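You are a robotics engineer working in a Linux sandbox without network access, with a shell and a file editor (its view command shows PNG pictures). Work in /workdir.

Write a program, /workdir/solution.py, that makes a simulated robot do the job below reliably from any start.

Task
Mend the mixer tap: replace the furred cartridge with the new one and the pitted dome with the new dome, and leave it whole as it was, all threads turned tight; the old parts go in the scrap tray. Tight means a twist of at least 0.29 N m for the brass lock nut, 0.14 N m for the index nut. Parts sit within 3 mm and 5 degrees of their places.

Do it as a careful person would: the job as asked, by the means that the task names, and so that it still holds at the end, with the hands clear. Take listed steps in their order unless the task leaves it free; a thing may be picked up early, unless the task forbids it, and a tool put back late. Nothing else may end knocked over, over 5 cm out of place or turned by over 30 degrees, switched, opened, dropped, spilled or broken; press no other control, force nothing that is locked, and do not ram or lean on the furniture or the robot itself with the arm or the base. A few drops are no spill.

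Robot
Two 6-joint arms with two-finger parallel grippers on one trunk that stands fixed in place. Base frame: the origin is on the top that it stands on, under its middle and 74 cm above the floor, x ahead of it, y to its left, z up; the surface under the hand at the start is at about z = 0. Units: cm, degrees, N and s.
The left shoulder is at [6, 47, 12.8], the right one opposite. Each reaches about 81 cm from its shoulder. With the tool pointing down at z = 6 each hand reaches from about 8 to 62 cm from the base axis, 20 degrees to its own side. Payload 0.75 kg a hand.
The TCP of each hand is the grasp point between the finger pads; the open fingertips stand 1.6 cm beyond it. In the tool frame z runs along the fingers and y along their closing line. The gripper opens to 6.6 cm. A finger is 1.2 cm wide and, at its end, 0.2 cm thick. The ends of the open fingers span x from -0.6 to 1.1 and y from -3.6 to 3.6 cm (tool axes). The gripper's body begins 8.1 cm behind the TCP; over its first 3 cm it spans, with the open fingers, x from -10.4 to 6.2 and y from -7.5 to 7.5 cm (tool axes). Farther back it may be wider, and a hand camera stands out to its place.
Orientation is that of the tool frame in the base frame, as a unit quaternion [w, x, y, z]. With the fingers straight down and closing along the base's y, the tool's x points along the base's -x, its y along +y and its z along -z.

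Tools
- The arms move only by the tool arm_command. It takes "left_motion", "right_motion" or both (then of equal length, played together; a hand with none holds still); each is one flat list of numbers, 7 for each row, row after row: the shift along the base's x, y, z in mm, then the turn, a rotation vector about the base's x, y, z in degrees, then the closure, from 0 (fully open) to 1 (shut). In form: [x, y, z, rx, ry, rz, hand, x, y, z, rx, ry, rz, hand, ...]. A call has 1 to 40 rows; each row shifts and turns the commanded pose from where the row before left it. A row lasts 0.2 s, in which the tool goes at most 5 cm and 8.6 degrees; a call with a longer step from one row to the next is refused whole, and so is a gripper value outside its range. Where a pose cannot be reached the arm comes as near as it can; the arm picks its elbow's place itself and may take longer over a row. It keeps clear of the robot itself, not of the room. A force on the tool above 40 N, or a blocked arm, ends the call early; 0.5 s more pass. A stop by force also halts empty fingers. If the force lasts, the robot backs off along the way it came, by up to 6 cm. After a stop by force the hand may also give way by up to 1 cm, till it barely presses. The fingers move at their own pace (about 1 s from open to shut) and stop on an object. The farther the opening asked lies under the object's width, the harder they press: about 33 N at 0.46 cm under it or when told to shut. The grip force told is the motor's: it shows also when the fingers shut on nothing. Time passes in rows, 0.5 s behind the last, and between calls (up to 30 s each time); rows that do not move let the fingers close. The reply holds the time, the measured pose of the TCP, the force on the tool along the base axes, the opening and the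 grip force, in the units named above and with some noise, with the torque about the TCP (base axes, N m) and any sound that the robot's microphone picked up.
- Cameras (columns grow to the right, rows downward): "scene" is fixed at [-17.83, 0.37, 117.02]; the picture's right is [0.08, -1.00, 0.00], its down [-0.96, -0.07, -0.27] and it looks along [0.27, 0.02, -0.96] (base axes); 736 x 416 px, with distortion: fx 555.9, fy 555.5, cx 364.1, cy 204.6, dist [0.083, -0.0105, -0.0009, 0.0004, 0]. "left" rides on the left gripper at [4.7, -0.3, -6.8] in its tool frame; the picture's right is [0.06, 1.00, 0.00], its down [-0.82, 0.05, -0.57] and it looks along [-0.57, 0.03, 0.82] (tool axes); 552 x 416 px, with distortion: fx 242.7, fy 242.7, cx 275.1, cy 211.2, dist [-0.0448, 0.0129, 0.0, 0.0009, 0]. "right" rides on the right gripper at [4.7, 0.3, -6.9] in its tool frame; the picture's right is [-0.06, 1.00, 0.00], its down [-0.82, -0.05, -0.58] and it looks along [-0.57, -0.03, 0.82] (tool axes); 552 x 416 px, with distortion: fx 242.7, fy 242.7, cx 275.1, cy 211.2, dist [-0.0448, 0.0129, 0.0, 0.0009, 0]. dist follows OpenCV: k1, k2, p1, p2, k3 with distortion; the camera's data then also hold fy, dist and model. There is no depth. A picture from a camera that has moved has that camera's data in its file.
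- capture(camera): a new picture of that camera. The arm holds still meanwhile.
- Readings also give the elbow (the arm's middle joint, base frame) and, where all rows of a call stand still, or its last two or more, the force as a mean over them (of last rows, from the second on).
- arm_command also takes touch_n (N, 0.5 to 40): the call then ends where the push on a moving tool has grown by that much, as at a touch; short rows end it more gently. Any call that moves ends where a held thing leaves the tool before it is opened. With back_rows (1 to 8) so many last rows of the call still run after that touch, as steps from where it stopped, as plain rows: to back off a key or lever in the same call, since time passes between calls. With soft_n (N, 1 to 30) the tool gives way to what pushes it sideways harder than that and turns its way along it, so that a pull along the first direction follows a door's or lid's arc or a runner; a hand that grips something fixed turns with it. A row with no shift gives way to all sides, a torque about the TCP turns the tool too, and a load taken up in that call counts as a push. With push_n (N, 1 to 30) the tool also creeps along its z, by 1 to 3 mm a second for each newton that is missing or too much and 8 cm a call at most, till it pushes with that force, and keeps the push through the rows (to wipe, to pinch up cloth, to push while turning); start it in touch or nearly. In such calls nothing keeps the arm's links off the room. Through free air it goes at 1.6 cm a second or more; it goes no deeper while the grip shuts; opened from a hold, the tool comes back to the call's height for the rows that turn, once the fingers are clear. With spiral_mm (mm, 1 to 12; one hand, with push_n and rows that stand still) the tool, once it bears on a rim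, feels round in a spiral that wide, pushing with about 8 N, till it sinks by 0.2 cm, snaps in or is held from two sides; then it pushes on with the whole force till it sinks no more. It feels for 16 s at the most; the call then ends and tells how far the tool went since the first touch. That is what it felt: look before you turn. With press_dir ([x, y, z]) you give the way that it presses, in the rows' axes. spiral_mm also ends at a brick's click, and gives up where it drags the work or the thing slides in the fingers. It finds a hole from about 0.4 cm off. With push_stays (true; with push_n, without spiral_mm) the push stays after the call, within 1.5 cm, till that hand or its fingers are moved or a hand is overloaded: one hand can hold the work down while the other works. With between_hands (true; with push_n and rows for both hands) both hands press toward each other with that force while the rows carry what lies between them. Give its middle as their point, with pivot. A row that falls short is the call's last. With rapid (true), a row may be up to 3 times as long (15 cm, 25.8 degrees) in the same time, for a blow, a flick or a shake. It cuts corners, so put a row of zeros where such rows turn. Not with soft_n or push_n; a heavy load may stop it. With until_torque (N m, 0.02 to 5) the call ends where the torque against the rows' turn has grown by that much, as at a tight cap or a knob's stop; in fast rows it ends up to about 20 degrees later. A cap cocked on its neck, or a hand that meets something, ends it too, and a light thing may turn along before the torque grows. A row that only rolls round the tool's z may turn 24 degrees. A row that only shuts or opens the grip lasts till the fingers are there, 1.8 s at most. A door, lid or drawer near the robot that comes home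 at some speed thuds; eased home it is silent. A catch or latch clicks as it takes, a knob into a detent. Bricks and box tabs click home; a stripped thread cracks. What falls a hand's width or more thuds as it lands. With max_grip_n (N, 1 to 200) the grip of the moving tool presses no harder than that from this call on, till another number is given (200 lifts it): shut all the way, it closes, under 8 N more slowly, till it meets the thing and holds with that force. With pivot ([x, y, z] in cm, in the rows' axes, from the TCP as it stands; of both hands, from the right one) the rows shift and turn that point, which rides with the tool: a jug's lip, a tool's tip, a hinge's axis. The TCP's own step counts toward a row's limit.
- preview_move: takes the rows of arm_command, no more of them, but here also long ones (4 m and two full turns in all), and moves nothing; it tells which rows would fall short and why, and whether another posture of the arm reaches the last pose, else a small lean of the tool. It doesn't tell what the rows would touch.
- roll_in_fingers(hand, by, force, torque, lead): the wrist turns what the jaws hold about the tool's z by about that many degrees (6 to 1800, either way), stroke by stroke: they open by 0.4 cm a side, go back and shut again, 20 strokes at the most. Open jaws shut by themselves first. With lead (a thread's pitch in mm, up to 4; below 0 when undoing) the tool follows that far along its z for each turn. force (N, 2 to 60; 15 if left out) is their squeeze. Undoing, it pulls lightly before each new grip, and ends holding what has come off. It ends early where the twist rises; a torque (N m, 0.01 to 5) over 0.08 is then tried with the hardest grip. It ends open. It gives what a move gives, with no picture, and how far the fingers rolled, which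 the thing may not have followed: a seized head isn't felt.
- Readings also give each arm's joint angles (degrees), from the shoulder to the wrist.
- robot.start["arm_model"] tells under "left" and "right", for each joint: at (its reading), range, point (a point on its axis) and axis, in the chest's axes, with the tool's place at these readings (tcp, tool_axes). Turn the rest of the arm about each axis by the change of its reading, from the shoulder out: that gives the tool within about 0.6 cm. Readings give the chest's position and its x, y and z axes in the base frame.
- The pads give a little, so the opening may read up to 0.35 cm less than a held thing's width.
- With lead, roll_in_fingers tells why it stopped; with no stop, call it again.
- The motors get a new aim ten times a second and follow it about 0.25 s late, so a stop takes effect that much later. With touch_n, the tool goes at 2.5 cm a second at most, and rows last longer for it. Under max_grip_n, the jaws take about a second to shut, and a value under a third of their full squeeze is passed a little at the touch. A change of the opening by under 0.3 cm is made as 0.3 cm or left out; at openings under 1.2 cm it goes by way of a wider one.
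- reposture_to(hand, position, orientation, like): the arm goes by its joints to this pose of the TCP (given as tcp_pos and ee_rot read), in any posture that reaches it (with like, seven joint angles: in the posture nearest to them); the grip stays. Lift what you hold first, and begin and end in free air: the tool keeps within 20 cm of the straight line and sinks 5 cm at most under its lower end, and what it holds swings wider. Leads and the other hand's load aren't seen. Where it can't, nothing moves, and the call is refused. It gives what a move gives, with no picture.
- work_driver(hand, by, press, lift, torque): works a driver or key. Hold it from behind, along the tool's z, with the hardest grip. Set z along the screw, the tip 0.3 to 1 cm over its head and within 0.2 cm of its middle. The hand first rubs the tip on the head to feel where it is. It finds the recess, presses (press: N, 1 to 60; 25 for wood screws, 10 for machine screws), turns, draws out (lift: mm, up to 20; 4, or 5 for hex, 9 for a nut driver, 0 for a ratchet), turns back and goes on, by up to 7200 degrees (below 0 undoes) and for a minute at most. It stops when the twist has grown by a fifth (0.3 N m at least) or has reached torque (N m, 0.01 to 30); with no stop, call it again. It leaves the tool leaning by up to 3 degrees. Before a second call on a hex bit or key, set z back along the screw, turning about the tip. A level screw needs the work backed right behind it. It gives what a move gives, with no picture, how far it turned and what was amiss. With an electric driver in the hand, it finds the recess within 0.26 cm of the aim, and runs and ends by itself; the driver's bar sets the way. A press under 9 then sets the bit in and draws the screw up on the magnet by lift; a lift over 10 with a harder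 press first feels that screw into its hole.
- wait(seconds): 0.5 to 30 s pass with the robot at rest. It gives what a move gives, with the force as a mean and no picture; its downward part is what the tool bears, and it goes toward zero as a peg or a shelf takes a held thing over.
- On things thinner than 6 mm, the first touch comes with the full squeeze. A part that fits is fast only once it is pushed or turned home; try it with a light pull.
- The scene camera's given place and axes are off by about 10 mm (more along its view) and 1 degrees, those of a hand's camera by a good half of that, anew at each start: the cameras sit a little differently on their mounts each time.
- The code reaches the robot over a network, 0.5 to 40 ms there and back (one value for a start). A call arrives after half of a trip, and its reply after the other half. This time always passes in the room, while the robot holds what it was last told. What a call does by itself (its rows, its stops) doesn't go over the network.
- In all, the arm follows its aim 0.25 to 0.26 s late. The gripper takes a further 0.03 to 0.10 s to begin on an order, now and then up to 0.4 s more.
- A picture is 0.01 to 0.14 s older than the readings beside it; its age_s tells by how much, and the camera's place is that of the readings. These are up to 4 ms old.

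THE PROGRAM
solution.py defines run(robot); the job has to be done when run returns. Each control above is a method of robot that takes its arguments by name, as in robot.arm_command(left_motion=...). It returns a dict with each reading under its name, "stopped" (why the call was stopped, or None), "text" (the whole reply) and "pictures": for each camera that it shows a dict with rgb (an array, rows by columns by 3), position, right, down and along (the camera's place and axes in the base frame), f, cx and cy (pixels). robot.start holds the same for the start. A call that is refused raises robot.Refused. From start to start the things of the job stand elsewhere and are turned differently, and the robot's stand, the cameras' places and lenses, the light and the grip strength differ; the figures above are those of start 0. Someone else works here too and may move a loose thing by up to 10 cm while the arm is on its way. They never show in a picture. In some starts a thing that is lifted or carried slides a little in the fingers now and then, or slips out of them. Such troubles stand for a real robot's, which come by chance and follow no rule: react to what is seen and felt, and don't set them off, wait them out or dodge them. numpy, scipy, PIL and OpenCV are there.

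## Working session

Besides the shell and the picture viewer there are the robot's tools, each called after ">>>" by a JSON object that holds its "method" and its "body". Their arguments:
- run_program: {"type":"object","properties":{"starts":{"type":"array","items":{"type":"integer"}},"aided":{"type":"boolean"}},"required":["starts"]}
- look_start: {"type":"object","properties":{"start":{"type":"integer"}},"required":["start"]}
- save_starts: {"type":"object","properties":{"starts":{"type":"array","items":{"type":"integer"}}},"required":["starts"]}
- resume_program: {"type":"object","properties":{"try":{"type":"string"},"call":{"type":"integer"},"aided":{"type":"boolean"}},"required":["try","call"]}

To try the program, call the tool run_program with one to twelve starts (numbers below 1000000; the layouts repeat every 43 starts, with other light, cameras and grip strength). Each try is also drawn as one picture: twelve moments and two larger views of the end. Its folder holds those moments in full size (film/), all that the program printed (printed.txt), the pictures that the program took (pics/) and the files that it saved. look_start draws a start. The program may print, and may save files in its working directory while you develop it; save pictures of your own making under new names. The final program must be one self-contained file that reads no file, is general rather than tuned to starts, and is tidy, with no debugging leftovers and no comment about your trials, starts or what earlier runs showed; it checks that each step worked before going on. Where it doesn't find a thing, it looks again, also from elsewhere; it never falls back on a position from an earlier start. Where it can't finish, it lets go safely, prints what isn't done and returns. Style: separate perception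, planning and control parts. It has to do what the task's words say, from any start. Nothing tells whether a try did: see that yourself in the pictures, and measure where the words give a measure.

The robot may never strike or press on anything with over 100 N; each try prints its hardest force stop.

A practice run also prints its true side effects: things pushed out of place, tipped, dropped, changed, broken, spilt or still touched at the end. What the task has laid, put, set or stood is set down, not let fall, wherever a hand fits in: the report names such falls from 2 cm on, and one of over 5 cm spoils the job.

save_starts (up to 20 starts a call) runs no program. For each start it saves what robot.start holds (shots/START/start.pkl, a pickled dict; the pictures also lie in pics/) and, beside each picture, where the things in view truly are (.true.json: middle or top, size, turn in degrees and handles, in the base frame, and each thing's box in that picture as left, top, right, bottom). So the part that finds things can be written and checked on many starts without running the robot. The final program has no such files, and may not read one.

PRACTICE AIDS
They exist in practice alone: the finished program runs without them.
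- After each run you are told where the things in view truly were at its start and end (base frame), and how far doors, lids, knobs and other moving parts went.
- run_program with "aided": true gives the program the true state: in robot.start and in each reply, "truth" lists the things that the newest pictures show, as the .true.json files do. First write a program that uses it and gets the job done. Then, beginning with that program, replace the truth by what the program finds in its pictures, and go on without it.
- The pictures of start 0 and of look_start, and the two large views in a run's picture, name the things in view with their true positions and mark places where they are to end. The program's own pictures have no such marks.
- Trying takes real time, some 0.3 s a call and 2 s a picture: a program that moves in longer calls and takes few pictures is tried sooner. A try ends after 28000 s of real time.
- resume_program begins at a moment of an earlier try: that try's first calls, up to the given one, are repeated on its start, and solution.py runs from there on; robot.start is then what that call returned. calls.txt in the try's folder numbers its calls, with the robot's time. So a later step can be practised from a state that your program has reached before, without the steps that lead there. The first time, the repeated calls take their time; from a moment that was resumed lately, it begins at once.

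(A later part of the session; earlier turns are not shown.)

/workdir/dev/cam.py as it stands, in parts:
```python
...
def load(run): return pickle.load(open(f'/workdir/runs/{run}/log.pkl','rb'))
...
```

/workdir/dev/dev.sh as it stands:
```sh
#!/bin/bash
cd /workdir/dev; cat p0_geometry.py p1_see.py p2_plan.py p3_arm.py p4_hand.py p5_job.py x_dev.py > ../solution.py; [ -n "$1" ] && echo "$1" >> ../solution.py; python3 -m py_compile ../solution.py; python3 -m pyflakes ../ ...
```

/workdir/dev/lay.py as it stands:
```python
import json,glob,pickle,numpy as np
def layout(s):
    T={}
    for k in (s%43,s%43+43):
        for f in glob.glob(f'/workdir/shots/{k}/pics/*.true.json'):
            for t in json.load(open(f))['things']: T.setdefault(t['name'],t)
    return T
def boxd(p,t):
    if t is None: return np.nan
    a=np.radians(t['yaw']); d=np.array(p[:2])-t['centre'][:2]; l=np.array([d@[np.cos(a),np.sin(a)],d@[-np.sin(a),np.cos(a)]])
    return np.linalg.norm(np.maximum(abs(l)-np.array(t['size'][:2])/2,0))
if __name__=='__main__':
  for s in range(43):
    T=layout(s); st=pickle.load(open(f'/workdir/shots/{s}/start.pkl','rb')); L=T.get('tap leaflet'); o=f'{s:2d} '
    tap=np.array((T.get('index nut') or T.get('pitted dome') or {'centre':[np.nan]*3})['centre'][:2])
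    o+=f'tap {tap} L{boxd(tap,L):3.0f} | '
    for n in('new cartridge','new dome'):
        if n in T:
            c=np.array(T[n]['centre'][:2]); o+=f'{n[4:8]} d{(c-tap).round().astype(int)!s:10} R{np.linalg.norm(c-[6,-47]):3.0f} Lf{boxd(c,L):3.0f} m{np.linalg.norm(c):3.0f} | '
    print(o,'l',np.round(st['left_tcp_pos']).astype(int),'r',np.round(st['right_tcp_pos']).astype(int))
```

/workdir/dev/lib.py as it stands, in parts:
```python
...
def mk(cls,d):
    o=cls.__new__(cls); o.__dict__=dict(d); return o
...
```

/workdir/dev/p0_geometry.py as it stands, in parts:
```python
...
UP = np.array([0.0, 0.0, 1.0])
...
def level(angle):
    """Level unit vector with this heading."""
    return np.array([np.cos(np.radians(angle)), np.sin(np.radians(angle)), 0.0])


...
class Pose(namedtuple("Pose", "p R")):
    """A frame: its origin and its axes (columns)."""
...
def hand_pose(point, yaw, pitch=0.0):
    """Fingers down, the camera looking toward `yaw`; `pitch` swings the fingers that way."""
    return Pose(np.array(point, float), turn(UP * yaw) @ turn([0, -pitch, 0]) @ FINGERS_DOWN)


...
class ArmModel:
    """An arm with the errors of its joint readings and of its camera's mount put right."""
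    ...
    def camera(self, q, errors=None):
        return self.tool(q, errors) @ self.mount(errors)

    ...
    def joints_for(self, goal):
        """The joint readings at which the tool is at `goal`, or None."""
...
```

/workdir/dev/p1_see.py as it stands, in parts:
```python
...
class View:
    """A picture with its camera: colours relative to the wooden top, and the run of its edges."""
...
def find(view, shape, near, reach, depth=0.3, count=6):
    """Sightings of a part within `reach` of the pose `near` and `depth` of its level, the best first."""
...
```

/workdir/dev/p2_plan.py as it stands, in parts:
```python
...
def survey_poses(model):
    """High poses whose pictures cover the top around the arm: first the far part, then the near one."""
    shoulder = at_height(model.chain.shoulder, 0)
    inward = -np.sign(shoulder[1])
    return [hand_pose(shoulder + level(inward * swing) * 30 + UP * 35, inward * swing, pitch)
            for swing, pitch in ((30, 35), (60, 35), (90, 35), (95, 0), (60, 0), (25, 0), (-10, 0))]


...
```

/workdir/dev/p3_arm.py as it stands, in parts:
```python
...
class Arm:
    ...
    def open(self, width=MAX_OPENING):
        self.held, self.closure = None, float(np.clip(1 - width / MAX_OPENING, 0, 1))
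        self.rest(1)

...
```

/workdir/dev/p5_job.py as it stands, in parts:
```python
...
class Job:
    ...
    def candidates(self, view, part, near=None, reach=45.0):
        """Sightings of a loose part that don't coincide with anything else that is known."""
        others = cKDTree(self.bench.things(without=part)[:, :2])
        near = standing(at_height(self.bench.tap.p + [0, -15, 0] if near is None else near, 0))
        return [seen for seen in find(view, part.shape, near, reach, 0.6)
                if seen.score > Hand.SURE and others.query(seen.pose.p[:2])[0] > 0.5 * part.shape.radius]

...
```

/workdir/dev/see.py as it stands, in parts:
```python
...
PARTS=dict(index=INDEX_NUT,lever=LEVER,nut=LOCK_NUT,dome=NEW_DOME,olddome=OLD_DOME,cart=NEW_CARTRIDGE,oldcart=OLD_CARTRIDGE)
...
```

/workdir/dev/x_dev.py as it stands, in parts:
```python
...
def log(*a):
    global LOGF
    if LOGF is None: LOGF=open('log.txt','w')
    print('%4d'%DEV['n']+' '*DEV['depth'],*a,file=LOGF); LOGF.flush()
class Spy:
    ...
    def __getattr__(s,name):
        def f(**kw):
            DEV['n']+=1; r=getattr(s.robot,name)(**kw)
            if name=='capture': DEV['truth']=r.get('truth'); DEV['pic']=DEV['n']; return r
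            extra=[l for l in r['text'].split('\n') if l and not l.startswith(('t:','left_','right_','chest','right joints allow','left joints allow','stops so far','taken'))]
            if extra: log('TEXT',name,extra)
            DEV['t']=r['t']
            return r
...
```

View /workdir/view/b.png

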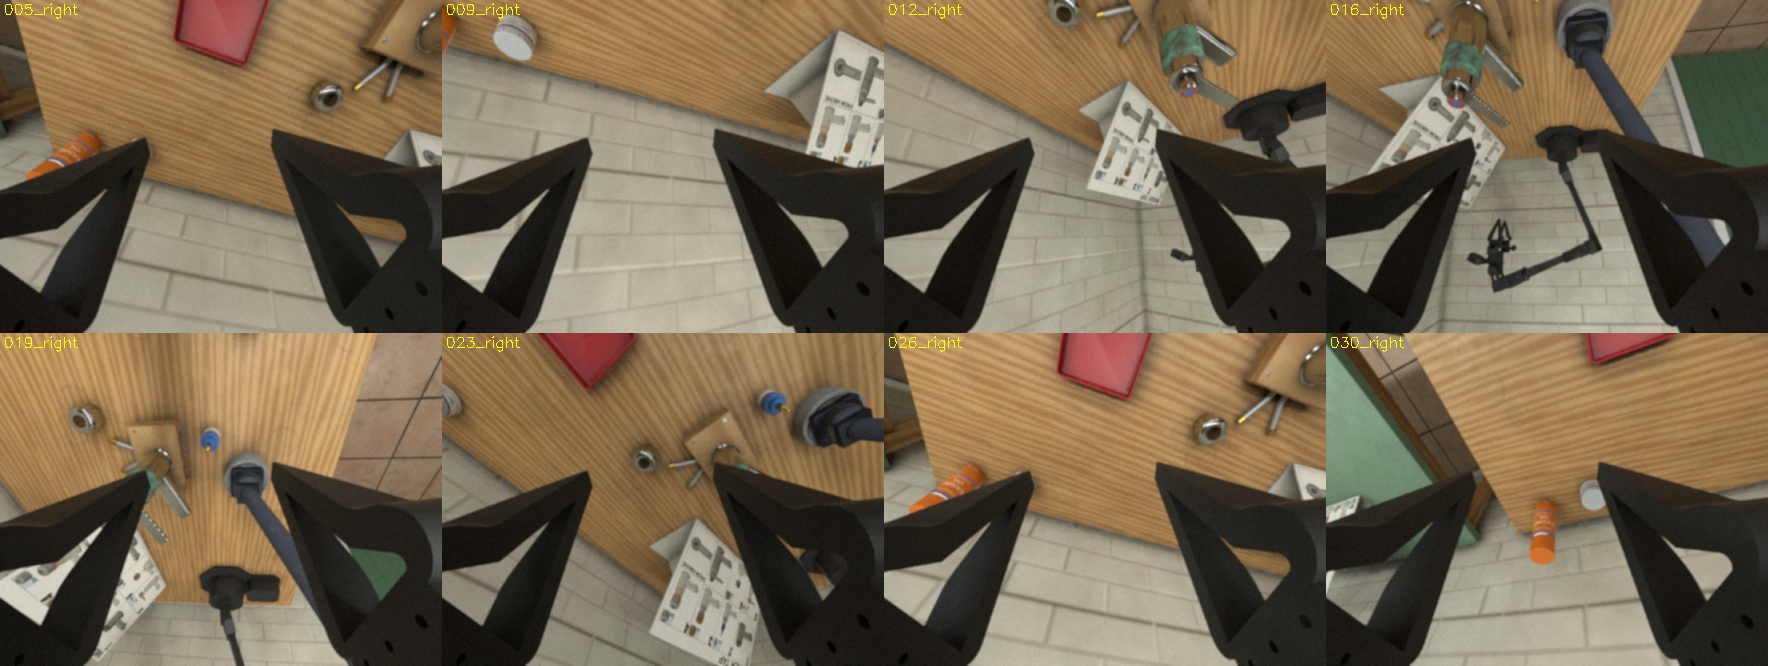

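View /workdir/runs/026_start0/map.png

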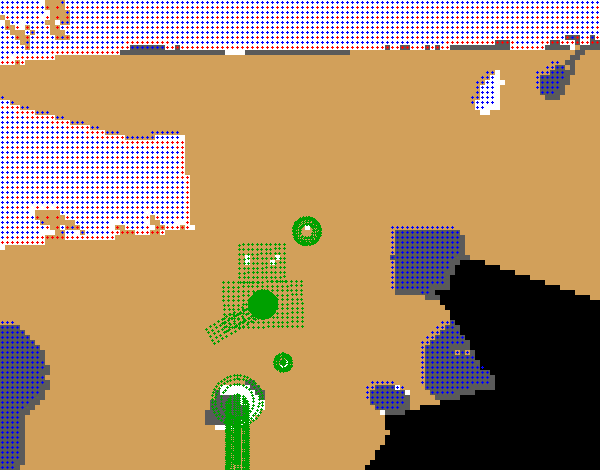

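```bash
cd /workdir/dev && python3 - <<'E'
import re
s=open('x_dev.py').read()
s=s.replace("DEV['pic']=DEV['n']; return r","DEV['pic']+=1; return r")
open('x_dev.py','w').write(s)
E
cat > rl.py <<'E'
from see import *
exec(open('/workdir/dev/p2_plan.py').read())
BYNAME={p.name:p for p in PARTS.values()}
class Run:
    def __init__(s,tag):
        s.dir=sorted(glob.glob(f'/workdir/runs/{tag}*'))[-1]; d=pickle.load(open(s.dir+'/meta.pkl','rb')); s.__dict__.update(d)
        fs=[f for f in glob.glob(s.dir+'/pics/*.png') if not f.split('/')[-1].startswith('000')]
        s.files=[None]+sorted(fs,key=lambda f:int(f.split('/')[-1].split('_')[0]))
        s.vm={m['pic']:m for m in s.meta if m['kind']=='view'}
        s.model=ArmModel(s.start,'right'); s.model.errors=s.errors
    def rgb(s,k): return cv2.imread(s.files[k])[...,::-1].copy()
    def view(s,k,cam=None):
        m=s.vm[k]; c=Pose(*cam) if cam is not None else (s.model.camera(m['q']) if m['side']=='right' and m['q'] is not None else Pose(*m['cam']))
        v=View(s.rgb(k),mk(Lens,m['lens']),c,m['covered'],m['q']); v.pic=k; return v
E
python3 - <<'E'
exec(open('/workdir/dev/rl.py').read())
st=pickle.load(open('/workdir/shots/0/start.pkl','rb')); m=ArmModel(st,'right'); print(m.chain.limits)
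for r in(18,22,26,30):
  for z in(30,35):
    print(r,z,[(p,None if (q:=m.joints_for(hand_pose(np.array([6,-47,z])+level(30)*r,30,p))) is None else q[[1,2,4]].round()) for p in(0,-10,-20)])
import lay
for s in range(43):
    T=lay.layout(s); t=T.get('scrap tray'); print(s,t and (t['centre'],t['yaw'],round(np.linalg.norm(np.array(t['centre'][:2])-[6,-47]))),end=' | ')
E
```

```text
[[-175.  175.]
 [-104.   70.]
 [   2.  178.]
 [-175.  175.]
 [-105.  126.]
 [-175.  175.]]
18 30 [(0, array([-32., 105., 107.])), (-10, array([-26., 102., 114.])), (-20, array([-20.,  99., 121.]))]
18 35 [(0, array([-28.,  93., 116.])), (-10, array([-23.,  89., 123.])), (-20, None)]
22 30 [(0, array([-25., 100., 104.])), (-10, array([-18.,  96., 113.])), (-20, array([-13.,  92., 120.]))]
22 35 [(0, array([-22.,  88., 114.])), (-10, array([-16.,  83., 122.])), (-20, None)]
26 30 [(0, array([-17.,  94., 103.])), (-10, array([-11.,  89., 112.])), (-20, array([ -5.,  84., 121.]))]
26 35 [(0, array([-14.,  81., 113.])), (-10, array([ -8.,  76., 122.])), (-20, None)]
30 30 [(0, array([-10.,  87., 103.])), (-10, array([ -3.,  81., 113.])), (-20, array([  3.,  75., 122.]))]
30 35 [(0, array([ -7.,  74., 113.])), (-10, array([ -0.,  67., 123.])), (-20, None)]
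0 ([26.5, -38.0, 1.3], -91.0, 22) | 1 ([25.5, -28.1, 1.3], -77.0, 27) | 2 ([32.3, -31.6, 1.3], -84.0, 30) | 3 ([26.9, -38.0, 1.3], -81.0, 23) | 4 ([24.8, -37.7, 1.3], -87.0, 21) | 5 ([20.2, -24.7, 1.3], -51.0, 26) | 6 ([16.5, -29.1, 1.3], -95.0, 21) | 7 ([22.5, -31.9, 1.3], -125.0, 22) | 8 ([32.2, -35.4, 1.3], -73.0, 29) | 9 ([37.2, -37.9, 1.3], -97.0, 32) | 10 ([32.0, -29.2, 1.3], -96.0, 32) | 11 ([20.8, -31.0, 1.3], -119.0, 22) | 12 ([24.1, -38.1, 1.3], -68.0, 20) | 13 ([40.9, -22.5, 1.3], -82.0, 43) | 14 ([30.5, -32.7, 1.3], -111.0, 28) | 15 ([27.2, -37.7, 1.3], -83.0, 23) | 16 ([23.7, -36.3, 1.3], -78.0, 21) | 17 ([22.6, -31.4, 1.3], -107.0, 23) | 18 ([34.0, -30.9, 1.3], -67.0, 32) | 19 ([20.6, -29.3, 1.3], 29.0, 23) | 20 ([37.1, -32.2, 1.3], -85.0, 34) | 21 ([25.2, -36.2, 1.3], -107.0, 22) | 22 ([18.9, -21.9, 1.3], -103.0, 28) | 23 ([26.6, -19.9, 1.3], -115.0, 34) | 24 ([31.9, -27.1, 1.3], -91.0, 33) | 25 ([28.8, -33.1, 1.3], -5.0, 27) | 26 ([21.0, -27.2, 1.3], -101.0, 25) | 27 ([21.9, -27.0, 1.3], -120.0, 26) | 28 ([36.7, -24.3, 1.3], -64.0, 38) | 29 ([14.0, -26.3, 1.3], -114.0, 22) | 30 ([37.9, -22.0, 1.3], 127.0, 41) | 31 ([38.2, -35.4, 1.3], -96.0, 34) | 32 ([32.1, -29.8, 1.3], -36.0, 31) | 33 ([22.2, -29.2, 1.3], -56.0, 24) | 34 ([35.2, -21.5, 1.3], 68.0, 39) | 35 ([24.8, -31.8, 1.3], -78.0, 24) | 36 ([13.2, -26.3, 1.3], -76.0, 22) | 37 ([24.6, -38.3, 1.3], -90.0, 21) | 38 ([36.3, -23.4, 1.3], -150.0, 38) | 39 ([17.3, -27.2, 1.3], 95.0, 23) | 40 ([19.7, -26.7, 1.3], -112.0, 24) | 41 ([21.5, -28.2, 1.3], -114.0, 24) | 42 ([18.9, -28.3, 1.3], 113.0, 23) | 
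```

```bash
cd /workdir/dev && python3 - <<'E'
s=open('p2_plan.py').read()
s=s.replace('''    return [hand_pose(shoulder + level(inward * swing) * 30 + UP * 35, inward * swing, pitch)
            for swing, pitch in ((30, 35), (60, 35), (90, 35), (95, 0), (60, 0), (25, 0), (-10, 0))]''','''    stations = [(30, 30, 35), (30, 60, 35), (30, 90, 35), (30, 95, 0), (30, 60, 0), (18, 70, 0), (18, 25, 0),
                (30, 25, 0), (30, -10, 0)]
    return [hand_pose(shoulder + level(inward * swing) * reach + UP * 35, inward * swing, pitch)
            for reach, swing, pitch in stations]''')
open('p2_plan.py','w').write(s)
s=open('p5_job.py').read()
s=s.replace("find(view, part.shape, near, reach, 0.6)","find(view, part.shape, near, reach, 0.2)")
open('p5_job.py','w').write(s)
E
./dev.sh NSTEPS=1
cat > G <<'E'
#!/bin/bash
# G n pattern : grep the last n logs
for d in $(ls -d /workdir/runs/* | tail -$1); do echo "== $(basename $d)"; grep -E "$2" $d/log.txt | cut -c1-${3:-260}; done
E
chmod +x G
```

```text
(no output)
```

>>> {"method": "run_program", "body": {"starts": [0,1,4,8,12,13,19,23,27,30,36,42], "aided": true}}

```text
start 0: the program ran to its end; ended at 101 s after 70 calls; force stops 0; side effects: none; picture: runs/027_start0/film.png
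truly, at the start (base frame, cm): new cartridge middle [7.4, -9.0, 5.0], turned -125.0 degrees; new dome middle [33.2, -14.1, 2.2], turned -94.0 degrees; tap lever middle [17.3, -2.0, 19.0], turned -150.0 degrees; index nut middle [19.0, -5.0, 20.5], turned -150.0 degrees; pitted dome middle [19.0, -5.0, 15.1], turned -150.0 degrees; mixer scrap top [26.5, -38.0, 0.4], turned -91.0 degrees; tap leaflet middle [41.9, 30.2, 13.3], turned -86.0 degrees; scrap tray middle [26.5, -38.0, 1.3], turned -91.0 degrees; large float middle [0.0, -29.0, 1.3], turned -79.0 degrees
truly, at the end (base frame, cm): new cartridge middle [7.4, -9.0, 5.0], turned -125.0 degrees; new dome middle [33.2, -14.1, 2.2], turned -94.0 degrees; tap lever middle [17.3, -2.0, 19.0], turned -150.0 degrees; index nut middle [19.0, -5.0, 20.5], turned -150.0 degrees; pitted dome middle [19.0, -5.0, 15.1], turned -150.0 degrees; mixer scrap top [26.5, -38.0, 0.4], turned -91.0 degrees; tap leaflet middle [41.9, 30.2, 13.3], turned -86.0 degrees; scrap tray middle [26.5, -38.0, 1.3], turned -91.0 degrees; easing oil cap middle [61.0, -63.0, 15.2], turned -103.0 degrees; tap grease lid middle [59.0, -50.0, 4.2], turned -86.0 degrees; tap grease tub middle [59.0, -50.0, 2.4], turned -86.0 degrees
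The tap is mended.

start 1: the program ran to its end; ended at 82 s after 70 calls; force stops 0; side effects: none; picture: runs/027_start1/film.png
truly, at the start (base frame, cm): new cartridge middle [30.6, 12.4, 5.0], turned 169.0 degrees; new dome middle [37.1, -9.6, 2.2], turned -168.0 degrees; tap lever middle [22.3, 3.0, 19.0], turned -150.0 degrees; index nut middle [24.0, 0.0, 20.5], turned -150.0 degrees; pitted dome middle [24.0, 0.0, 15.1], turned -150.0 degrees; mixer scrap top [25.5, -28.1, 0.4], turned -77.0 degrees; tap leaflet middle [40.4, 41.1, 13.3], turned -85.0 degrees; scrap tray middle [25.5, -28.1, 1.3], turned -77.0 degrees; large float middle [5.0, -24.0, 1.3], turned -79.0 degrees
truly, at the end (base frame, cm): new cartridge middle [30.6, 12.4, 5.0], turned 169.0 degrees; new dome middle [37.1, -9.6, 2.2], turned -168.0 degrees; tap lever middle [22.3, 3.0, 19.0], turned -150.0 degrees; index nut middle [24.0, 0.0, 20.5], turned -150.0 degrees; pitted dome middle [24.0, 0.0, 15.1], turned -150.0 degrees; mixer scrap top [25.5, -28.1, 0.4], turned -77.0 degrees; tap leaflet middle [40.4, 41.1, 13.3], turned -85.0 degrees; scrap tray middle [25.5, -28.1, 1.3], turned -77.0 degrees; easing oil cap middle [66.0, -58.0, 15.2], turned -103.0 degrees
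The tap is mended.

start 4: the program ran to its end; ended at 83 s after 71 calls; force stops 0; side effects: none; picture: runs/027_start4/film.png
truly, at the start (base frame, cm): new cartridge middle [51.4, -23.1, 5.0], turned -119.0 degrees; new dome middle [10.9, -18.7, 2.2], turned -50.0 degrees; tap lever middle [27.3, -2.0, 19.0], turned -150.0 degrees; index nut middle [29.0, -5.0, 20.5], turned -150.0 degrees; pitted dome middle [29.0, -5.0, 15.1], turned -150.0 degrees; mixer scrap top [24.8, -37.7, 0.4], turned -87.0 degrees; tap leaflet middle [41.5, 27.5, 13.3], turned -83.0 degrees; scrap tray middle [24.8, -37.7, 1.3], turned -87.0 degrees; large float middle [10.0, -29.0, 1.3], turned -79.0 degrees
truly, at the end (base frame, cm): new cartridge middle [51.4, -23.1, 5.0], turned -119.0 degrees; new dome middle [10.9, -18.7, 2.2], turned -50.0 degrees; tap lever middle [27.3, -2.0, 19.0], turned -150.0 degrees; index nut middle [29.0, -5.0, 20.5], turned -150.0 degrees; pitted dome middle [29.0, -5.0, 15.1], turned -150.0 degrees; mixer scrap top [24.8, -37.7, 0.4], turned -87.0 degrees; tap leaflet middle [41.5, 27.5, 13.3], turned -83.0 degrees; scrap tray middle [24.8, -37.7, 1.3], turned -87.0 degrees; large float middle [10.0, -29.0, 1.3], turned -79.0 degrees
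The tap is mended.

start 8: the program ran to its end; ended at 82 s after 70 calls; force stops 0; side effects: none; picture: runs/027_start8/film.png
truly, at the start (base frame, cm): new cartridge middle [27.8, -16.5, 5.0], turned 59.0 degrees; new dome middle [16.4, -16.8, 2.2], turned -107.0 degrees; tap lever middle [22.3, -2.0, 19.0], turned -150.0 degrees; index nut middle [24.0, -5.0, 20.5], turned -150.0 degrees; pitted dome middle [24.0, -5.0, 15.1], turned -150.0 degrees; mixer scrap top [32.2, -35.4, 0.4], turned -73.0 degrees; tap leaflet middle [48.2, 34.5, 13.3], turned -86.0 degrees; scrap tray middle [32.2, -35.4, 1.3], turned -73.0 degrees; large float middle [5.0, -29.0, 1.3], turned -79.0 degrees
truly, at the end (base frame, cm): new cartridge middle [27.8, -16.5, 5.0], turned 59.0 degrees; new dome middle [16.4, -16.8, 2.2], turned -107.0 degrees; tap lever middle [22.3, -2.0, 19.0], turned -150.0 degrees; index nut middle [24.0, -5.0, 20.5], turned -150.0 degrees; pitted dome middle [24.0, -5.0, 15.1], turned -150.0 degrees; mixer scrap top [32.2, -35.4, 0.4], turned -73.0 degrees; tap leaflet middle [48.2, 34.5, 13.3], turned -86.0 degrees; scrap tray middle [32.2, -35.4, 1.3], turned -73.0 degrees; easing oil cap middle [66.0, -63.0, 15.2], turned -103.0 degrees
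The tap is mended.

start 12: the program ran to its end; ended at 96 s after 70 calls; force stops 0; side effects: none; picture: runs/027_start12/film.png
truly, at the start (base frame, cm): new cartridge middle [19.9, -21.7, 5.0], turned -28.0 degrees; new dome middle [41.1, -22.1, 2.2], turned 114.0 degrees; tap lever middle [27.3, -2.0, 19.0], turned -150.0 degrees; index nut middle [29.0, -5.0, 20.5], turned -150.0 degrees; pitted dome middle [29.0, -5.0, 15.1], turned -150.0 degrees; mixer scrap top [24.1, -38.1, 0.4], turned -68.0 degrees; scrap tray middle [24.1, -38.1, 1.3], turned -68.0 degrees; large float middle [10.0, -29.0, 1.3], turned -79.0 degrees; tap leaflet middle [50.6, 15.5, 13.3], turned -88.0 degrees
truly, at the end (base frame, cm): new cartridge middle [19.9, -21.7, 5.0], turned -28.0 degrees; new dome middle [41.1, -22.1, 2.2], turned 114.0 degrees; tap lever middle [27.3, -2.0, 19.0], turned -150.0 degrees; index nut middle [29.0, -5.0, 20.5], turned -150.0 degrees; pitted dome middle [29.0, -5.0, 15.1], turned -150.0 degrees; mixer scrap top [24.1, -38.1, 0.4], turned -68.0 degrees; scrap tray middle [24.1, -38.1, 1.3], turned -68.0 degrees; large float middle [10.0, -29.0, 1.3], turned -79.0 degrees; tap leaflet middle [50.6, 15.5, 13.3], turned -88.0 degrees
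The tap is mended.

start 13: the program did not end by itself; ended at 77 s after 69 calls; force stops 0; side effects: none; picture: runs/027_start13/film.png
truly, at the start (base frame, cm): new cartridge middle [32.0, 10.9, 5.0], turned 52.0 degrees; new dome middle [18.8, -0.1, 2.2], turned -117.0 degrees; tap lever middle [32.3, -2.0, 19.0], turned -150.0 degrees; index nut middle [34.0, -5.0, 20.5], turned -150.0 degrees; pitted dome middle [34.0, -5.0, 15.1], turned -150.0 degrees; mixer scrap top [40.9, -22.5, 0.4], turned -82.0 degrees; scrap tray middle [40.9, -22.5, 1.3], turned -82.0 degrees; tap leaflet middle [52.3, 33.4, 13.3], turned -110.0 degrees; large float middle [15.0, -29.0, 1.3], turned -79.0 degrees
truly, at the end (base frame, cm): new cartridge middle [32.0, 10.9, 5.0], turned 52.0 degrees; new dome middle [18.8, -0.1, 2.2], turned -117.0 degrees; tap lever middle [32.3, -2.0, 19.0], turned -150.0 degrees; index nut middle [34.0, -5.0, 20.5], turned -150.0 degrees; pitted dome middle [34.0, -5.0, 15.1], turned -150.0 degrees; mixer scrap top [40.9, -22.5, 0.4], turned -82.0 degrees; scrap tray middle [40.9, -22.5, 1.3], turned -82.0 degrees; large float middle [15.0, -29.0, 1.3], turned -79.0 degrees; tap leaflet middle [52.3, 33.4, 13.3], turned -110.0 degrees

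start 19: the program ran to its end; ended at 84 s after 72 calls; force stops 0; side effects: none; picture: runs/027_start19/film.png
truly, at the start (base frame, cm): new cartridge middle [9.6, -11.4, 5.0], turned 46.0 degrees; new dome middle [14.4, -0.7, 2.2], turned 162.0 degrees; tap lever middle [22.3, 3.0, 19.0], turned -150.0 degrees; index nut middle [24.0, 0.0, 20.5], turned -150.0 degrees; pitted dome middle [24.0, 0.0, 15.1], turned -150.0 degrees; mixer scrap top [20.6, -29.3, 0.4], turned 29.0 degrees; tap leaflet middle [42.1, 39.7, 13.3], turned -76.0 degrees; scrap tray middle [20.6, -29.3, 1.3], turned 29.0 degrees; large float middle [5.0, -24.0, 1.3], turned -79.0 degrees
truly, at the end (base frame, cm): new cartridge middle [9.6, -11.4, 5.0], turned 46.0 degrees; new dome middle [14.4, -0.7, 2.2], turned 162.0 degrees; tap lever middle [22.3, 3.0, 19.0], turned -150.0 degrees; index nut middle [24.0, 0.0, 20.5], turned -150.0 degrees; pitted dome middle [24.0, 0.0, 15.1], turned -150.0 degrees; mixer scrap top [20.6, -29.3, 0.4], turned 29.0 degrees; tap leaflet middle [42.1, 39.7, 13.3], turned -76.0 degrees; scrap tray middle [20.6, -29.3, 1.3], turned 29.0 degrees; easing oil cap middle [66.0, -58.0, 15.2], turned -103.0 degrees
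The tap is mended.

start 23: the program ran to its end; ended at 109 s after 75 calls; force stops 0; side effects: none; picture: runs/027_start23/film.png
truly, at the start (base frame, cm): new cartridge middle [29.8, -6.6, 5.0], turned -49.0 degrees; new dome middle [13.4, 13.9, 2.2], turned 172.0 degrees; tap lever middle [17.3, 3.0, 19.0], turned -150.0 degrees; index nut middle [19.0, 0.0, 20.5], turned -150.0 degrees; pitted dome middle [19.0, 0.0, 15.1], turned -150.0 degrees; mixer scrap top [26.6, -19.9, 0.4], turned -115.0 degrees; scrap tray middle [26.6, -19.9, 1.3], turned -115.0 degrees; tap leaflet middle [43.9, 36.0, 13.3], turned -109.0 degrees; large float middle [0.0, -24.0, 1.3], turned -79.0 degrees
truly, at the end (base frame, cm): new cartridge middle [29.8, -6.6, 5.0], turned -49.0 degrees; new dome middle [13.4, 13.9, 2.2], turned 172.0 degrees; tap lever middle [17.3, 3.0, 19.0], turned -150.0 degrees; index nut middle [19.0, 0.0, 20.5], turned -150.0 degrees; pitted dome middle [19.0, 0.0, 15.1], turned -150.0 degrees; mixer scrap top [26.6, -19.9, 0.4], turned -115.0 degrees; tap leaflet middle [43.9, 36.0, 13.3], turned -109.0 degrees; easing oil cap middle [61.0, -58.0, 15.2], turned -103.0 degrees; tap grease lid middle [59.0, -45.0, 4.2], turned -86.0 degrees; easing oil can middle [61.0, -58.0, 8.0], turned -103.0 degrees; tap grease tub middle [59.0, -45.0, 2.4], turned -86.0 degrees
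The tap is mended.

start 27: the program ran to its end; ended at 103 s after 70 calls; force stops 0; side effects: none; picture: runs/027_start27/film.png
truly, at the start (base frame, cm): new cartridge middle [9.4, -1.5, 5.0], turned -40.0 degrees; new dome middle [35.0, -2.3, 2.2], turned -8.0 degrees; tap lever middle [17.3, -2.0, 19.0], turned -150.0 degrees; index nut middle [19.0, -5.0, 20.5], turned -150.0 degrees; pitted dome middle [19.0, -5.0, 15.1], turned -150.0 degrees; mixer scrap top [21.9, -27.0, 0.4], turned -120.0 degrees; scrap tray middle [21.9, -27.0, 1.3], turned -120.0 degrees; tap leaflet middle [49.7, 26.3, 13.3], turned -91.0 degrees; large float middle [0.0, -29.0, 1.3], turned -79.0 degrees
truly, at the end (base frame, cm): new cartridge middle [9.4, -1.5, 5.0], turned -40.0 degrees; new dome middle [35.0, -2.3, 2.2], turned -8.0 degrees; tap lever middle [17.3, -2.0, 19.0], turned -150.0 degrees; index nut middle [19.0, -5.0, 20.5], turned -150.0 degrees; pitted dome middle [19.0, -5.0, 15.1], turned -150.0 degrees; mixer scrap top [21.9, -27.0, 0.4], turned -120.0 degrees; tap leaflet middle [49.7, 26.3, 13.3], turned -91.0 degrees; easing oil cap middle [61.0, -63.0, 15.2], turned -103.0 degrees; scrap tray middle [21.9, -27.0, 1.3], turned -120.0 degrees; tap grease lid middle [59.0, -50.0, 4.2], turned -86.0 degrees
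The tap is mended.

start 30: the program ran to its end; ended at 99 s after 71 calls; force stops 0; side effects: none; picture: runs/027_start30/film.png
truly, at the start (base frame, cm): new cartridge middle [19.9, -14.3, 5.0], turned 93.0 degrees; new dome middle [5.6, -13.8, 2.2], turned 48.0 degrees; tap lever middle [22.3, -2.0, 19.0], turned -150.0 degrees; index nut middle [24.0, -5.0, 20.5], turned -150.0 degrees; pitted dome middle [24.0, -5.0, 15.1], turned -150.0 degrees; mixer scrap top [37.9, -22.0, 0.4], turned 127.0 degrees; tap leaflet middle [39.1, 26.1, 13.3], turned -89.0 degrees; scrap tray middle [37.9, -22.0, 1.3], turned 127.0 degrees; large float middle [5.0, -29.0, 1.3], turned -79.0 degrees
truly, at the end (base frame, cm): new cartridge middle [19.9, -14.3, 5.0], turned 93.0 degrees; new dome middle [5.6, -13.8, 2.2], turned 48.0 degrees; tap lever middle [22.3, -2.0, 19.0], turned -150.0 degrees; index nut middle [24.0, -5.0, 20.5], turned -150.0 degrees; pitted dome middle [24.0, -5.0, 15.1], turned -150.0 degrees; mixer scrap top [37.9, -22.0, 0.4], turned 127.0 degrees; tap leaflet middle [39.1, 26.1, 13.3], turned -89.0 degrees; easing oil cap middle [66.0, -63.0, 15.2], turned -103.0 degrees; scrap tray middle [37.9, -22.0, 1.3], turned 127.0 degrees
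The tap is mended.

start 36: the program ran to its end; ended at 101 s after 71 calls; force stops 0; side effects: none; picture: runs/027_start36/film.png
truly, at the start (base frame, cm): new cartridge middle [24.1, -12.5, 5.0], turned -162.0 degrees; new dome middle [41.9, -0.7, 2.2], turned -167.0 degrees; tap lever middle [17.3, 3.0, 19.0], turned -150.0 degrees; index nut middle [19.0, 0.0, 20.5], turned -150.0 degrees; pitted dome middle [19.0, 0.0, 15.1], turned -150.0 degrees; mixer scrap top [13.2, -26.3, 0.4], turned -76.0 degrees; tap leaflet middle [40.1, 38.6, 13.3], turned -103.0 degrees; scrap tray middle [13.2, -26.3, 1.3], turned -76.0 degrees; tap grease lid middle [59.0, -45.0, 4.2], turned -86.0 degrees; large float middle [0.0, -24.0, 1.3], turned -79.0 degrees
truly, at the end (base frame, cm): new cartridge middle [24.1, -12.5, 5.0], turned -162.0 degrees; new dome middle [41.9, -0.7, 2.2], turned -167.0 degrees; tap lever middle [17.3, 3.0, 19.0], turned -150.0 degrees; index nut middle [19.0, 0.0, 20.5], turned -150.0 degrees; pitted dome middle [19.0, 0.0, 15.1], turned -150.0 degrees; mixer scrap top [13.2, -26.3, 0.4], turned -76.0 degrees; tap leaflet middle [40.1, 38.6, 13.3], turned -103.0 degrees; easing oil cap middle [61.0, -58.0, 15.2], turned -103.0 degrees; tap grease lid middle [59.0, -45.0, 4.2], turned -86.0 degrees; easing oil can middle [61.0, -58.0, 8.0], turned -103.0 degrees; scrap tray middle [13.2, -26.3, 1.3], turned -76.0 degrees; tap grease tub middle [59.0, -45.0, 2.4], turned -86.0 degrees
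The tap is mended.

start 42: the program ran to its end; ended at 98 s after 70 calls; force stops 0; side effects: none; picture: runs/027_start42/film.png
truly, at the start (base frame, cm): new cartridge middle [11.8, 0.5, 5.0], turned -14.0 degrees; new dome middle [0.6, -12.0, 2.2], turned -42.0 degrees; tap lever middle [17.3, 3.0, 19.0], turned -150.0 degrees; index nut middle [19.0, 0.0, 20.5], turned -150.0 degrees; pitted dome middle [19.0, 0.0, 15.1], turned -150.0 degrees; mixer scrap top [18.9, -28.3, 0.4], turned 113.0 degrees; tap leaflet middle [35.1, 40.5, 13.3], turned -70.0 degrees; scrap tray middle [18.9, -28.3, 1.3], turned 113.0 degrees; large float middle [0.0, -24.0, 1.3], turned -79.0 degrees
truly, at the end (base frame, cm): new cartridge middle [11.8, 0.5, 5.0], turned -14.0 degrees; new dome middle [0.6, -12.0, 2.2], turned -42.0 degrees; tap lever middle [17.3, 3.0, 19.0], turned -150.0 degrees; index nut middle [19.0, 0.0, 20.5], turned -150.0 degrees; pitted dome middle [19.0, 0.0, 15.1], turned -150.0 degrees; mixer scrap top [18.9, -28.3, 0.4], turned 113.0 degrees; tap leaflet middle [35.1, 40.5, 13.3], turned -70.0 degrees; easing oil cap middle [61.0, -58.0, 15.2], turned -103.0 degrees; scrap tray middle [18.9, -28.3, 1.3], turned 113.0 degrees; tap grease lid middle [59.0, -45.0, 4.2], turned -86.0 degrees; easing oil can middle [61.0, -58.0, 8.0], turned -103.0 degrees; tap grease tub middle [59.0, -45.0, 2.4], turned -86.0 degrees
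The tap is mended.
```

```bash
cd /workdir/dev && ./G 12 'TAP|swing|fit_fing|0.80 3|TROUBLE|Error|line ' 330 | sed 's/fit_tap.*None//; s/array//g'
```

```text
== 027_start0
   5  fit_fingers . 6.59 -> 0.99
  66    [3, 3, 3, 3, 3, 3, 3, 4, 4, 3] q 32 [-0.03  0.09  0.13 -4.55 -0.65  4.62  0.42  0.49 -0.69 -0.16  0.42  0.53] [20.41 -5.72 -1.43]
  66  swing 2.57 -> None
  66 TAP [18.54 -5.12  0.  ]/1 true [19. -5.  0.] lever 121.0 tray [ 26.4  -38.01   0.  ]/90 [26.5, -38.0, 1.3] [('new cartridge', ([ 6.98, -9.29, -0.11]), [7.4, -9.0, 5.0]), ('new dome', ([ 32.88, -14.1 ,  -0.03]), [33.2, -14.1, 2.2])]
== 027_start1
   5  fit_fingers . 6.60 -> 0.97
  66    [3, 3, 3, 3, 2, 3, 2, 3, 4, 4] q 30 [ 0.03 -0.06  0.23 -0.12  0.27 -1.55  0.15 -0.49 -0.08 -0.15  0.26  0.09] [23.86  0.02  0.25]
  66  swing -0.19 -> None
  66 TAP [24.02 -0.04  0.  ]/0 true [24.  0.  0.] lever 119.7 tray [ 25.34 -28.26   0.  ]/102 [25.5, -28.1, 1.3] [('new cartridge', ([30.74, 12.49, -0.13]), [30.6, 12.4, 5.0]), ('new dome', ([37.26, -9.57,  0.01]), [37.1, -9.6, 2.2])]
== 027_start12
   5  fit_fingers . 6.61 -> 1.00
  66    [3, 3, 3, 3, 3, 3, 3, 3, 4, 4] q 31 [ 0.01 -0.43  0.67  1.28  0.08 -1.97  0.7   0.1  -0.56  0.37 -0.44  0.52] [28.39 -4.78  0.71]
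  66  swing -0.54 -> None
  66 TAP [28.79 -4.99  0.  ]/0 true [29. -5.  0.] lever 119.9 tray [ 23.9  -37.96   0.  ]/112 [24.1, -38.1, 1.3] [('new cartridge', ([ 19.72, -21.63,  -0.03]), [19.9, -21.7, 5.0]), ('new dome', ([ 40.73, -22.17,   0.01]), [41.1, -22.1, 2.2])]
== 027_start13
   5  fit_fingers . 6.60 -> 1.00
  69    [3, 3, 3, 3, 3, 3, 2, 1, 4, 4] q 28 [ 0.04  0.21 -0.46  2.68 -3.02  2.53 -0.07  0.5   0.5   0.62 -0.22 -0.38] [34.65 -4.17  0.94]
  69  swing 1.35 -> None
== 027_start19
   5  fit_fingers . 6.61 -> 1.00
  68    [3, 3, 3, 3, 3, 3, 2, 3, 4, 4] q 29 [ 0.03  0.02 -0.05 -0.03 -2.27 -2.45 -0.39 -0.05 -0.44 -0.13 -0.32  0.56] [24.83  0.13  0.05]
  68  swing 1.69 -> None
  68 TAP [23.43  0.67  0.  ]/2 true [24.  0.  0.] lever 121.3 tray [ 20.97 -28.71   0.  ]/30 [20.6, -29.3, 1.3] [('new cartridge', ([  9.37, -11.15,  -0.06]), [9.6, -11.4, 5.0]), ('new dome', ([13.75, -0.11, -0.  ]), [14.4, -0.7, 2.2])]
== 027_start23
   9  fit_fingers . 6.61 -> 1.00
  71    [3, 3, 3, 3, 2, 3, 3, 3, 4, 2] q 25 [ 0.01 -0.54 -0.36  3.85 -2.46 -1.4   0.22 -0.2   0.18 -0.17  0.55  0.69] [19.03  0.71  0.66]
  71  swing 0.66 -> None
  71 TAP [18.48  0.86  0.  ]/1 true [19.  0.  0.] lever 121.2 tray [ 26.49 -18.98   0.  ]/66 [26.6, -19.9, 1.3] [('new cartridge', ([29.56, -5.6 , -0.01]), [29.8, -6.6, 5.0]), ('new dome', ([12.77, 13.92, -0.01]), [13.4, 13.9, 2.2])]
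== 027_start27
   5  fit_fingers . 6.61 -> 0.93
  66    [3, 3, 3, 3, 3, 3, 2, 3, 4, 3] q 29 [ 0.01  0.3  -0.1  -2.69 -0.31  0.73 -1.06  0.    1.73  0.91  0.49  0.26] [19.87 -5.42 -0.46]
  66  swing 1.61 -> None
  66 TAP [18.69 -5.04  0.  ]/1 true [19. -5.  0.] lever 120.9 tray [ 21.99 -27.1    0.  ]/61 [21.9, -27.0, 1.3] [('new cartridge', ([ 9.2 , -1.52, -0.08]), [9.4, -1.5, 5.0]), ('new dome', ([34.59, -2.44, -0.05]), [35.0, -2.3, 2.2])]
== 027_start30
   5  fit_fingers . 6.60 -> 1.00
  67    [2, 2, 2, 2, 3, 3, 3, 4, 4, 3] q 28 [ 0.05 -0.18  0.24  1.28  0.35  0.23  0.68 -0.28 -0.45  1.02  0.13  0.46] [23.47 -4.74  0.55]
  67  swing 0.06 -> None
  67 TAP [23.42 -4.72  0.  ]/1 true [24. -5.  0.] lever 120.4 tray [ 37.41 -21.48   0.  ]/128 [37.9, -22.0, 1.3] [('new cartridge', ([ 19.46, -14.08,  -0.08]), [19.9, -14.3, 5.0]), ('new dome', ([  5.17, -13.63,   0.05]), [5.6, -13.8, 2.2])]
== 027_start36
   5  fit_fingers . 6.60 -> 1.00
  67    [3, 3, 3, 3, 3, 3, 3, 4, 4, 4] q 33 [-0.01 -0.22  0.47 -3.04  0.33  1.29  0.45  0.57 -0.9  -0.34  0.12  0.03] [19.53 -0.52 -0.82]
  67  swing 1.36 -> None
  67 TAP [18.43 -0.21  0.  ]/1 true [19.  0.  0.] lever 120.4 tray [ 12.92 -26.54   0.  ]/105 [13.2, -26.3, 1.3] [('new cartridge', ([ 23.73, -12.61,  -0.1 ]), [24.1, -12.5, 5.0]), ('new dome', ([41.47, -0.63, -0.03]), [41.9, -0.7, 2.2])]
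== 027_start4
   5  fit_fingers . 6.59 -> 1.00
  67    [3, 3, 3, 3, 3, 3, 3, 4, 4, 4] q 32 [ 0.03  0.15  0.3  -0.76  0.95 -1.02  0.18 -0.27  0.06  0.4   0.18 -0.47] [28.89 -5.17  0.19]
  67  swing 0.67 -> None
  67 TAP [28.4  -4.91  0.  ]/1 true [29. -5.  0.] lever 120.5 tray [ 24.47 -37.7    0.  ]/94 [24.8, -37.7, 1.3] [('new cartridge', ([ 51.23, -22.61,  -0.08]), [51.4, -23.1, 5.0]), ('new dome', ([ 10.48, -18.79,   0.05]), [10.9, -18.7, 2.2])]
== 027_start42
   5  fit_fingers . 6.60 -> 1.00
  66    [3, 3, 2, 3, 2, 3, 3, 4, 4, 4] q 30 [ 0.09 -0.1  -0.11  0.77 -0.51  2.84  1.44  0.02 -0.64 -0.04  0.19  0.02] [18.98  0.24  0.26]
  66  swing 0.69 -> None
  66 TAP [18.42  0.39  0.  ]/1 true [19.  0.  0.] lever 120.8 tray [ 18.8  -27.83   0.  ]/114 [18.9, -28.3, 1.3] [('new cartridge', ([11.52,  1.02, -0.03]), [11.8, 0.5, 5.0]), ('new dome', ([  0.32, -11.83,  -0.05]), [0.6, -12.0, 2.2])]
== 027_start8
   5  fit_fingers . 6.59 -> 0.99
  66    [3, 3, 3, 3, 2, 3, 2, 3, 4, 4] q 27 [ 0.04 -0.66  0.12  1.36 -0.33 -2.59 -0.67 -0.59  0.53 -0.33  0.06  0.08] [23.56 -4.74 -0.17]
  66  swing 0.12 -> None
  66 TAP [23.47 -4.71  0.  ]/-0 true [24. -5.  0.] lever 119.7 tray [ 31.75 -35.06   0.  ]/107 [32.2, -35.4, 1.3] [('new cartridge', ([ 27.35, -16.23,  -0.1 ]), [27.8, -16.5, 5.0]), ('new dome', ([ 16.27, -15.95,  -0.03]), [16.4, -16.8, 2.2])]
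```

```bash
cd /workdir/dev && tail -5 ../runs/027_start13/log.txt; cat ../runs/027_start13/printed.txt; ls ../runs/027_start13/; tail -3 ../runs/027_start13/calls.txt; ./G 12 END | paste - -
```

```text
  47   fit_tap [., ., .] index nut 19.70 -> None [3, 3, 3, 3] q 12 [ 0.03  0.29 -0.51  2.75 -2.93  1.97 -0.07  0.5   0.5   0.62 -0.2  -0.38] [34.55 -4.18  1.3 ]
  47   fit_tap [., ., .] index nut 19.70 -> None [3, 3, 3, 3] q 12 [ 0.02 -0.1  -0.17  3.03 -3.07  1.6  -0.07  0.5   0.5   0.63 -0.18 -0.37] [34.35 -4.07  1.78]
  69   fit_tap [., ., .] index nut 19.70 1.50 9 -> None [3, 3, 3, 3, 3, 3, 2, 1, 4, 4] q 27 [ 0.04  0.2  -0.45  2.69 -3.03  2.63 -0.07  0.5   0.51  0.61 -0.22 -0.39] [34.64 -4.16  0.87]
  69   fit_tap [., ., .] index nut 19.70 0.80 3 -> None [3, 3, 3, 3, 3, 3, 2, 1, 4, 4] q 28 [ 0.04  0.21 -0.46  2.68 -3.02  2.53 -0.07  0.5   0.5   0.62 -0.22 -0.38] [34.65 -4.17  0.94]
  69  swing 1.35 -> None
calls.txt
film
film.png
log.txt
pics
printed.txt
solution.py
67 76.0 s arm_command
68 76.9 s arm_command
69 77.0 s capture
== 027_start0	  70 END t 100.9 real 225 cpu 24
== 027_start1	  70 END t 82.3 real 209 cpu 24
== 027_start12	  70 END t 96.5 real 214 cpu 23
== 027_start13	== 027_start19
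  72 END t 84.1 real 210 cpu 24	== 027_start23
  75 END t 109.0 real 228 cpu 24	== 027_start27
  70 END t 102.6 real 231 cpu 24	== 027_start30
  71 END t 99.4 real 215 cpu 22	== 027_start36
  71 END t 101.2 real 208 cpu 22	== 027_start4
  71 END t 82.6 real 218 cpu 25	== 027_start42
  70 END t 97.9 real 216 cpu 22	== 027_start8
  70 END t 82.5 real 212 cpu 23	
```

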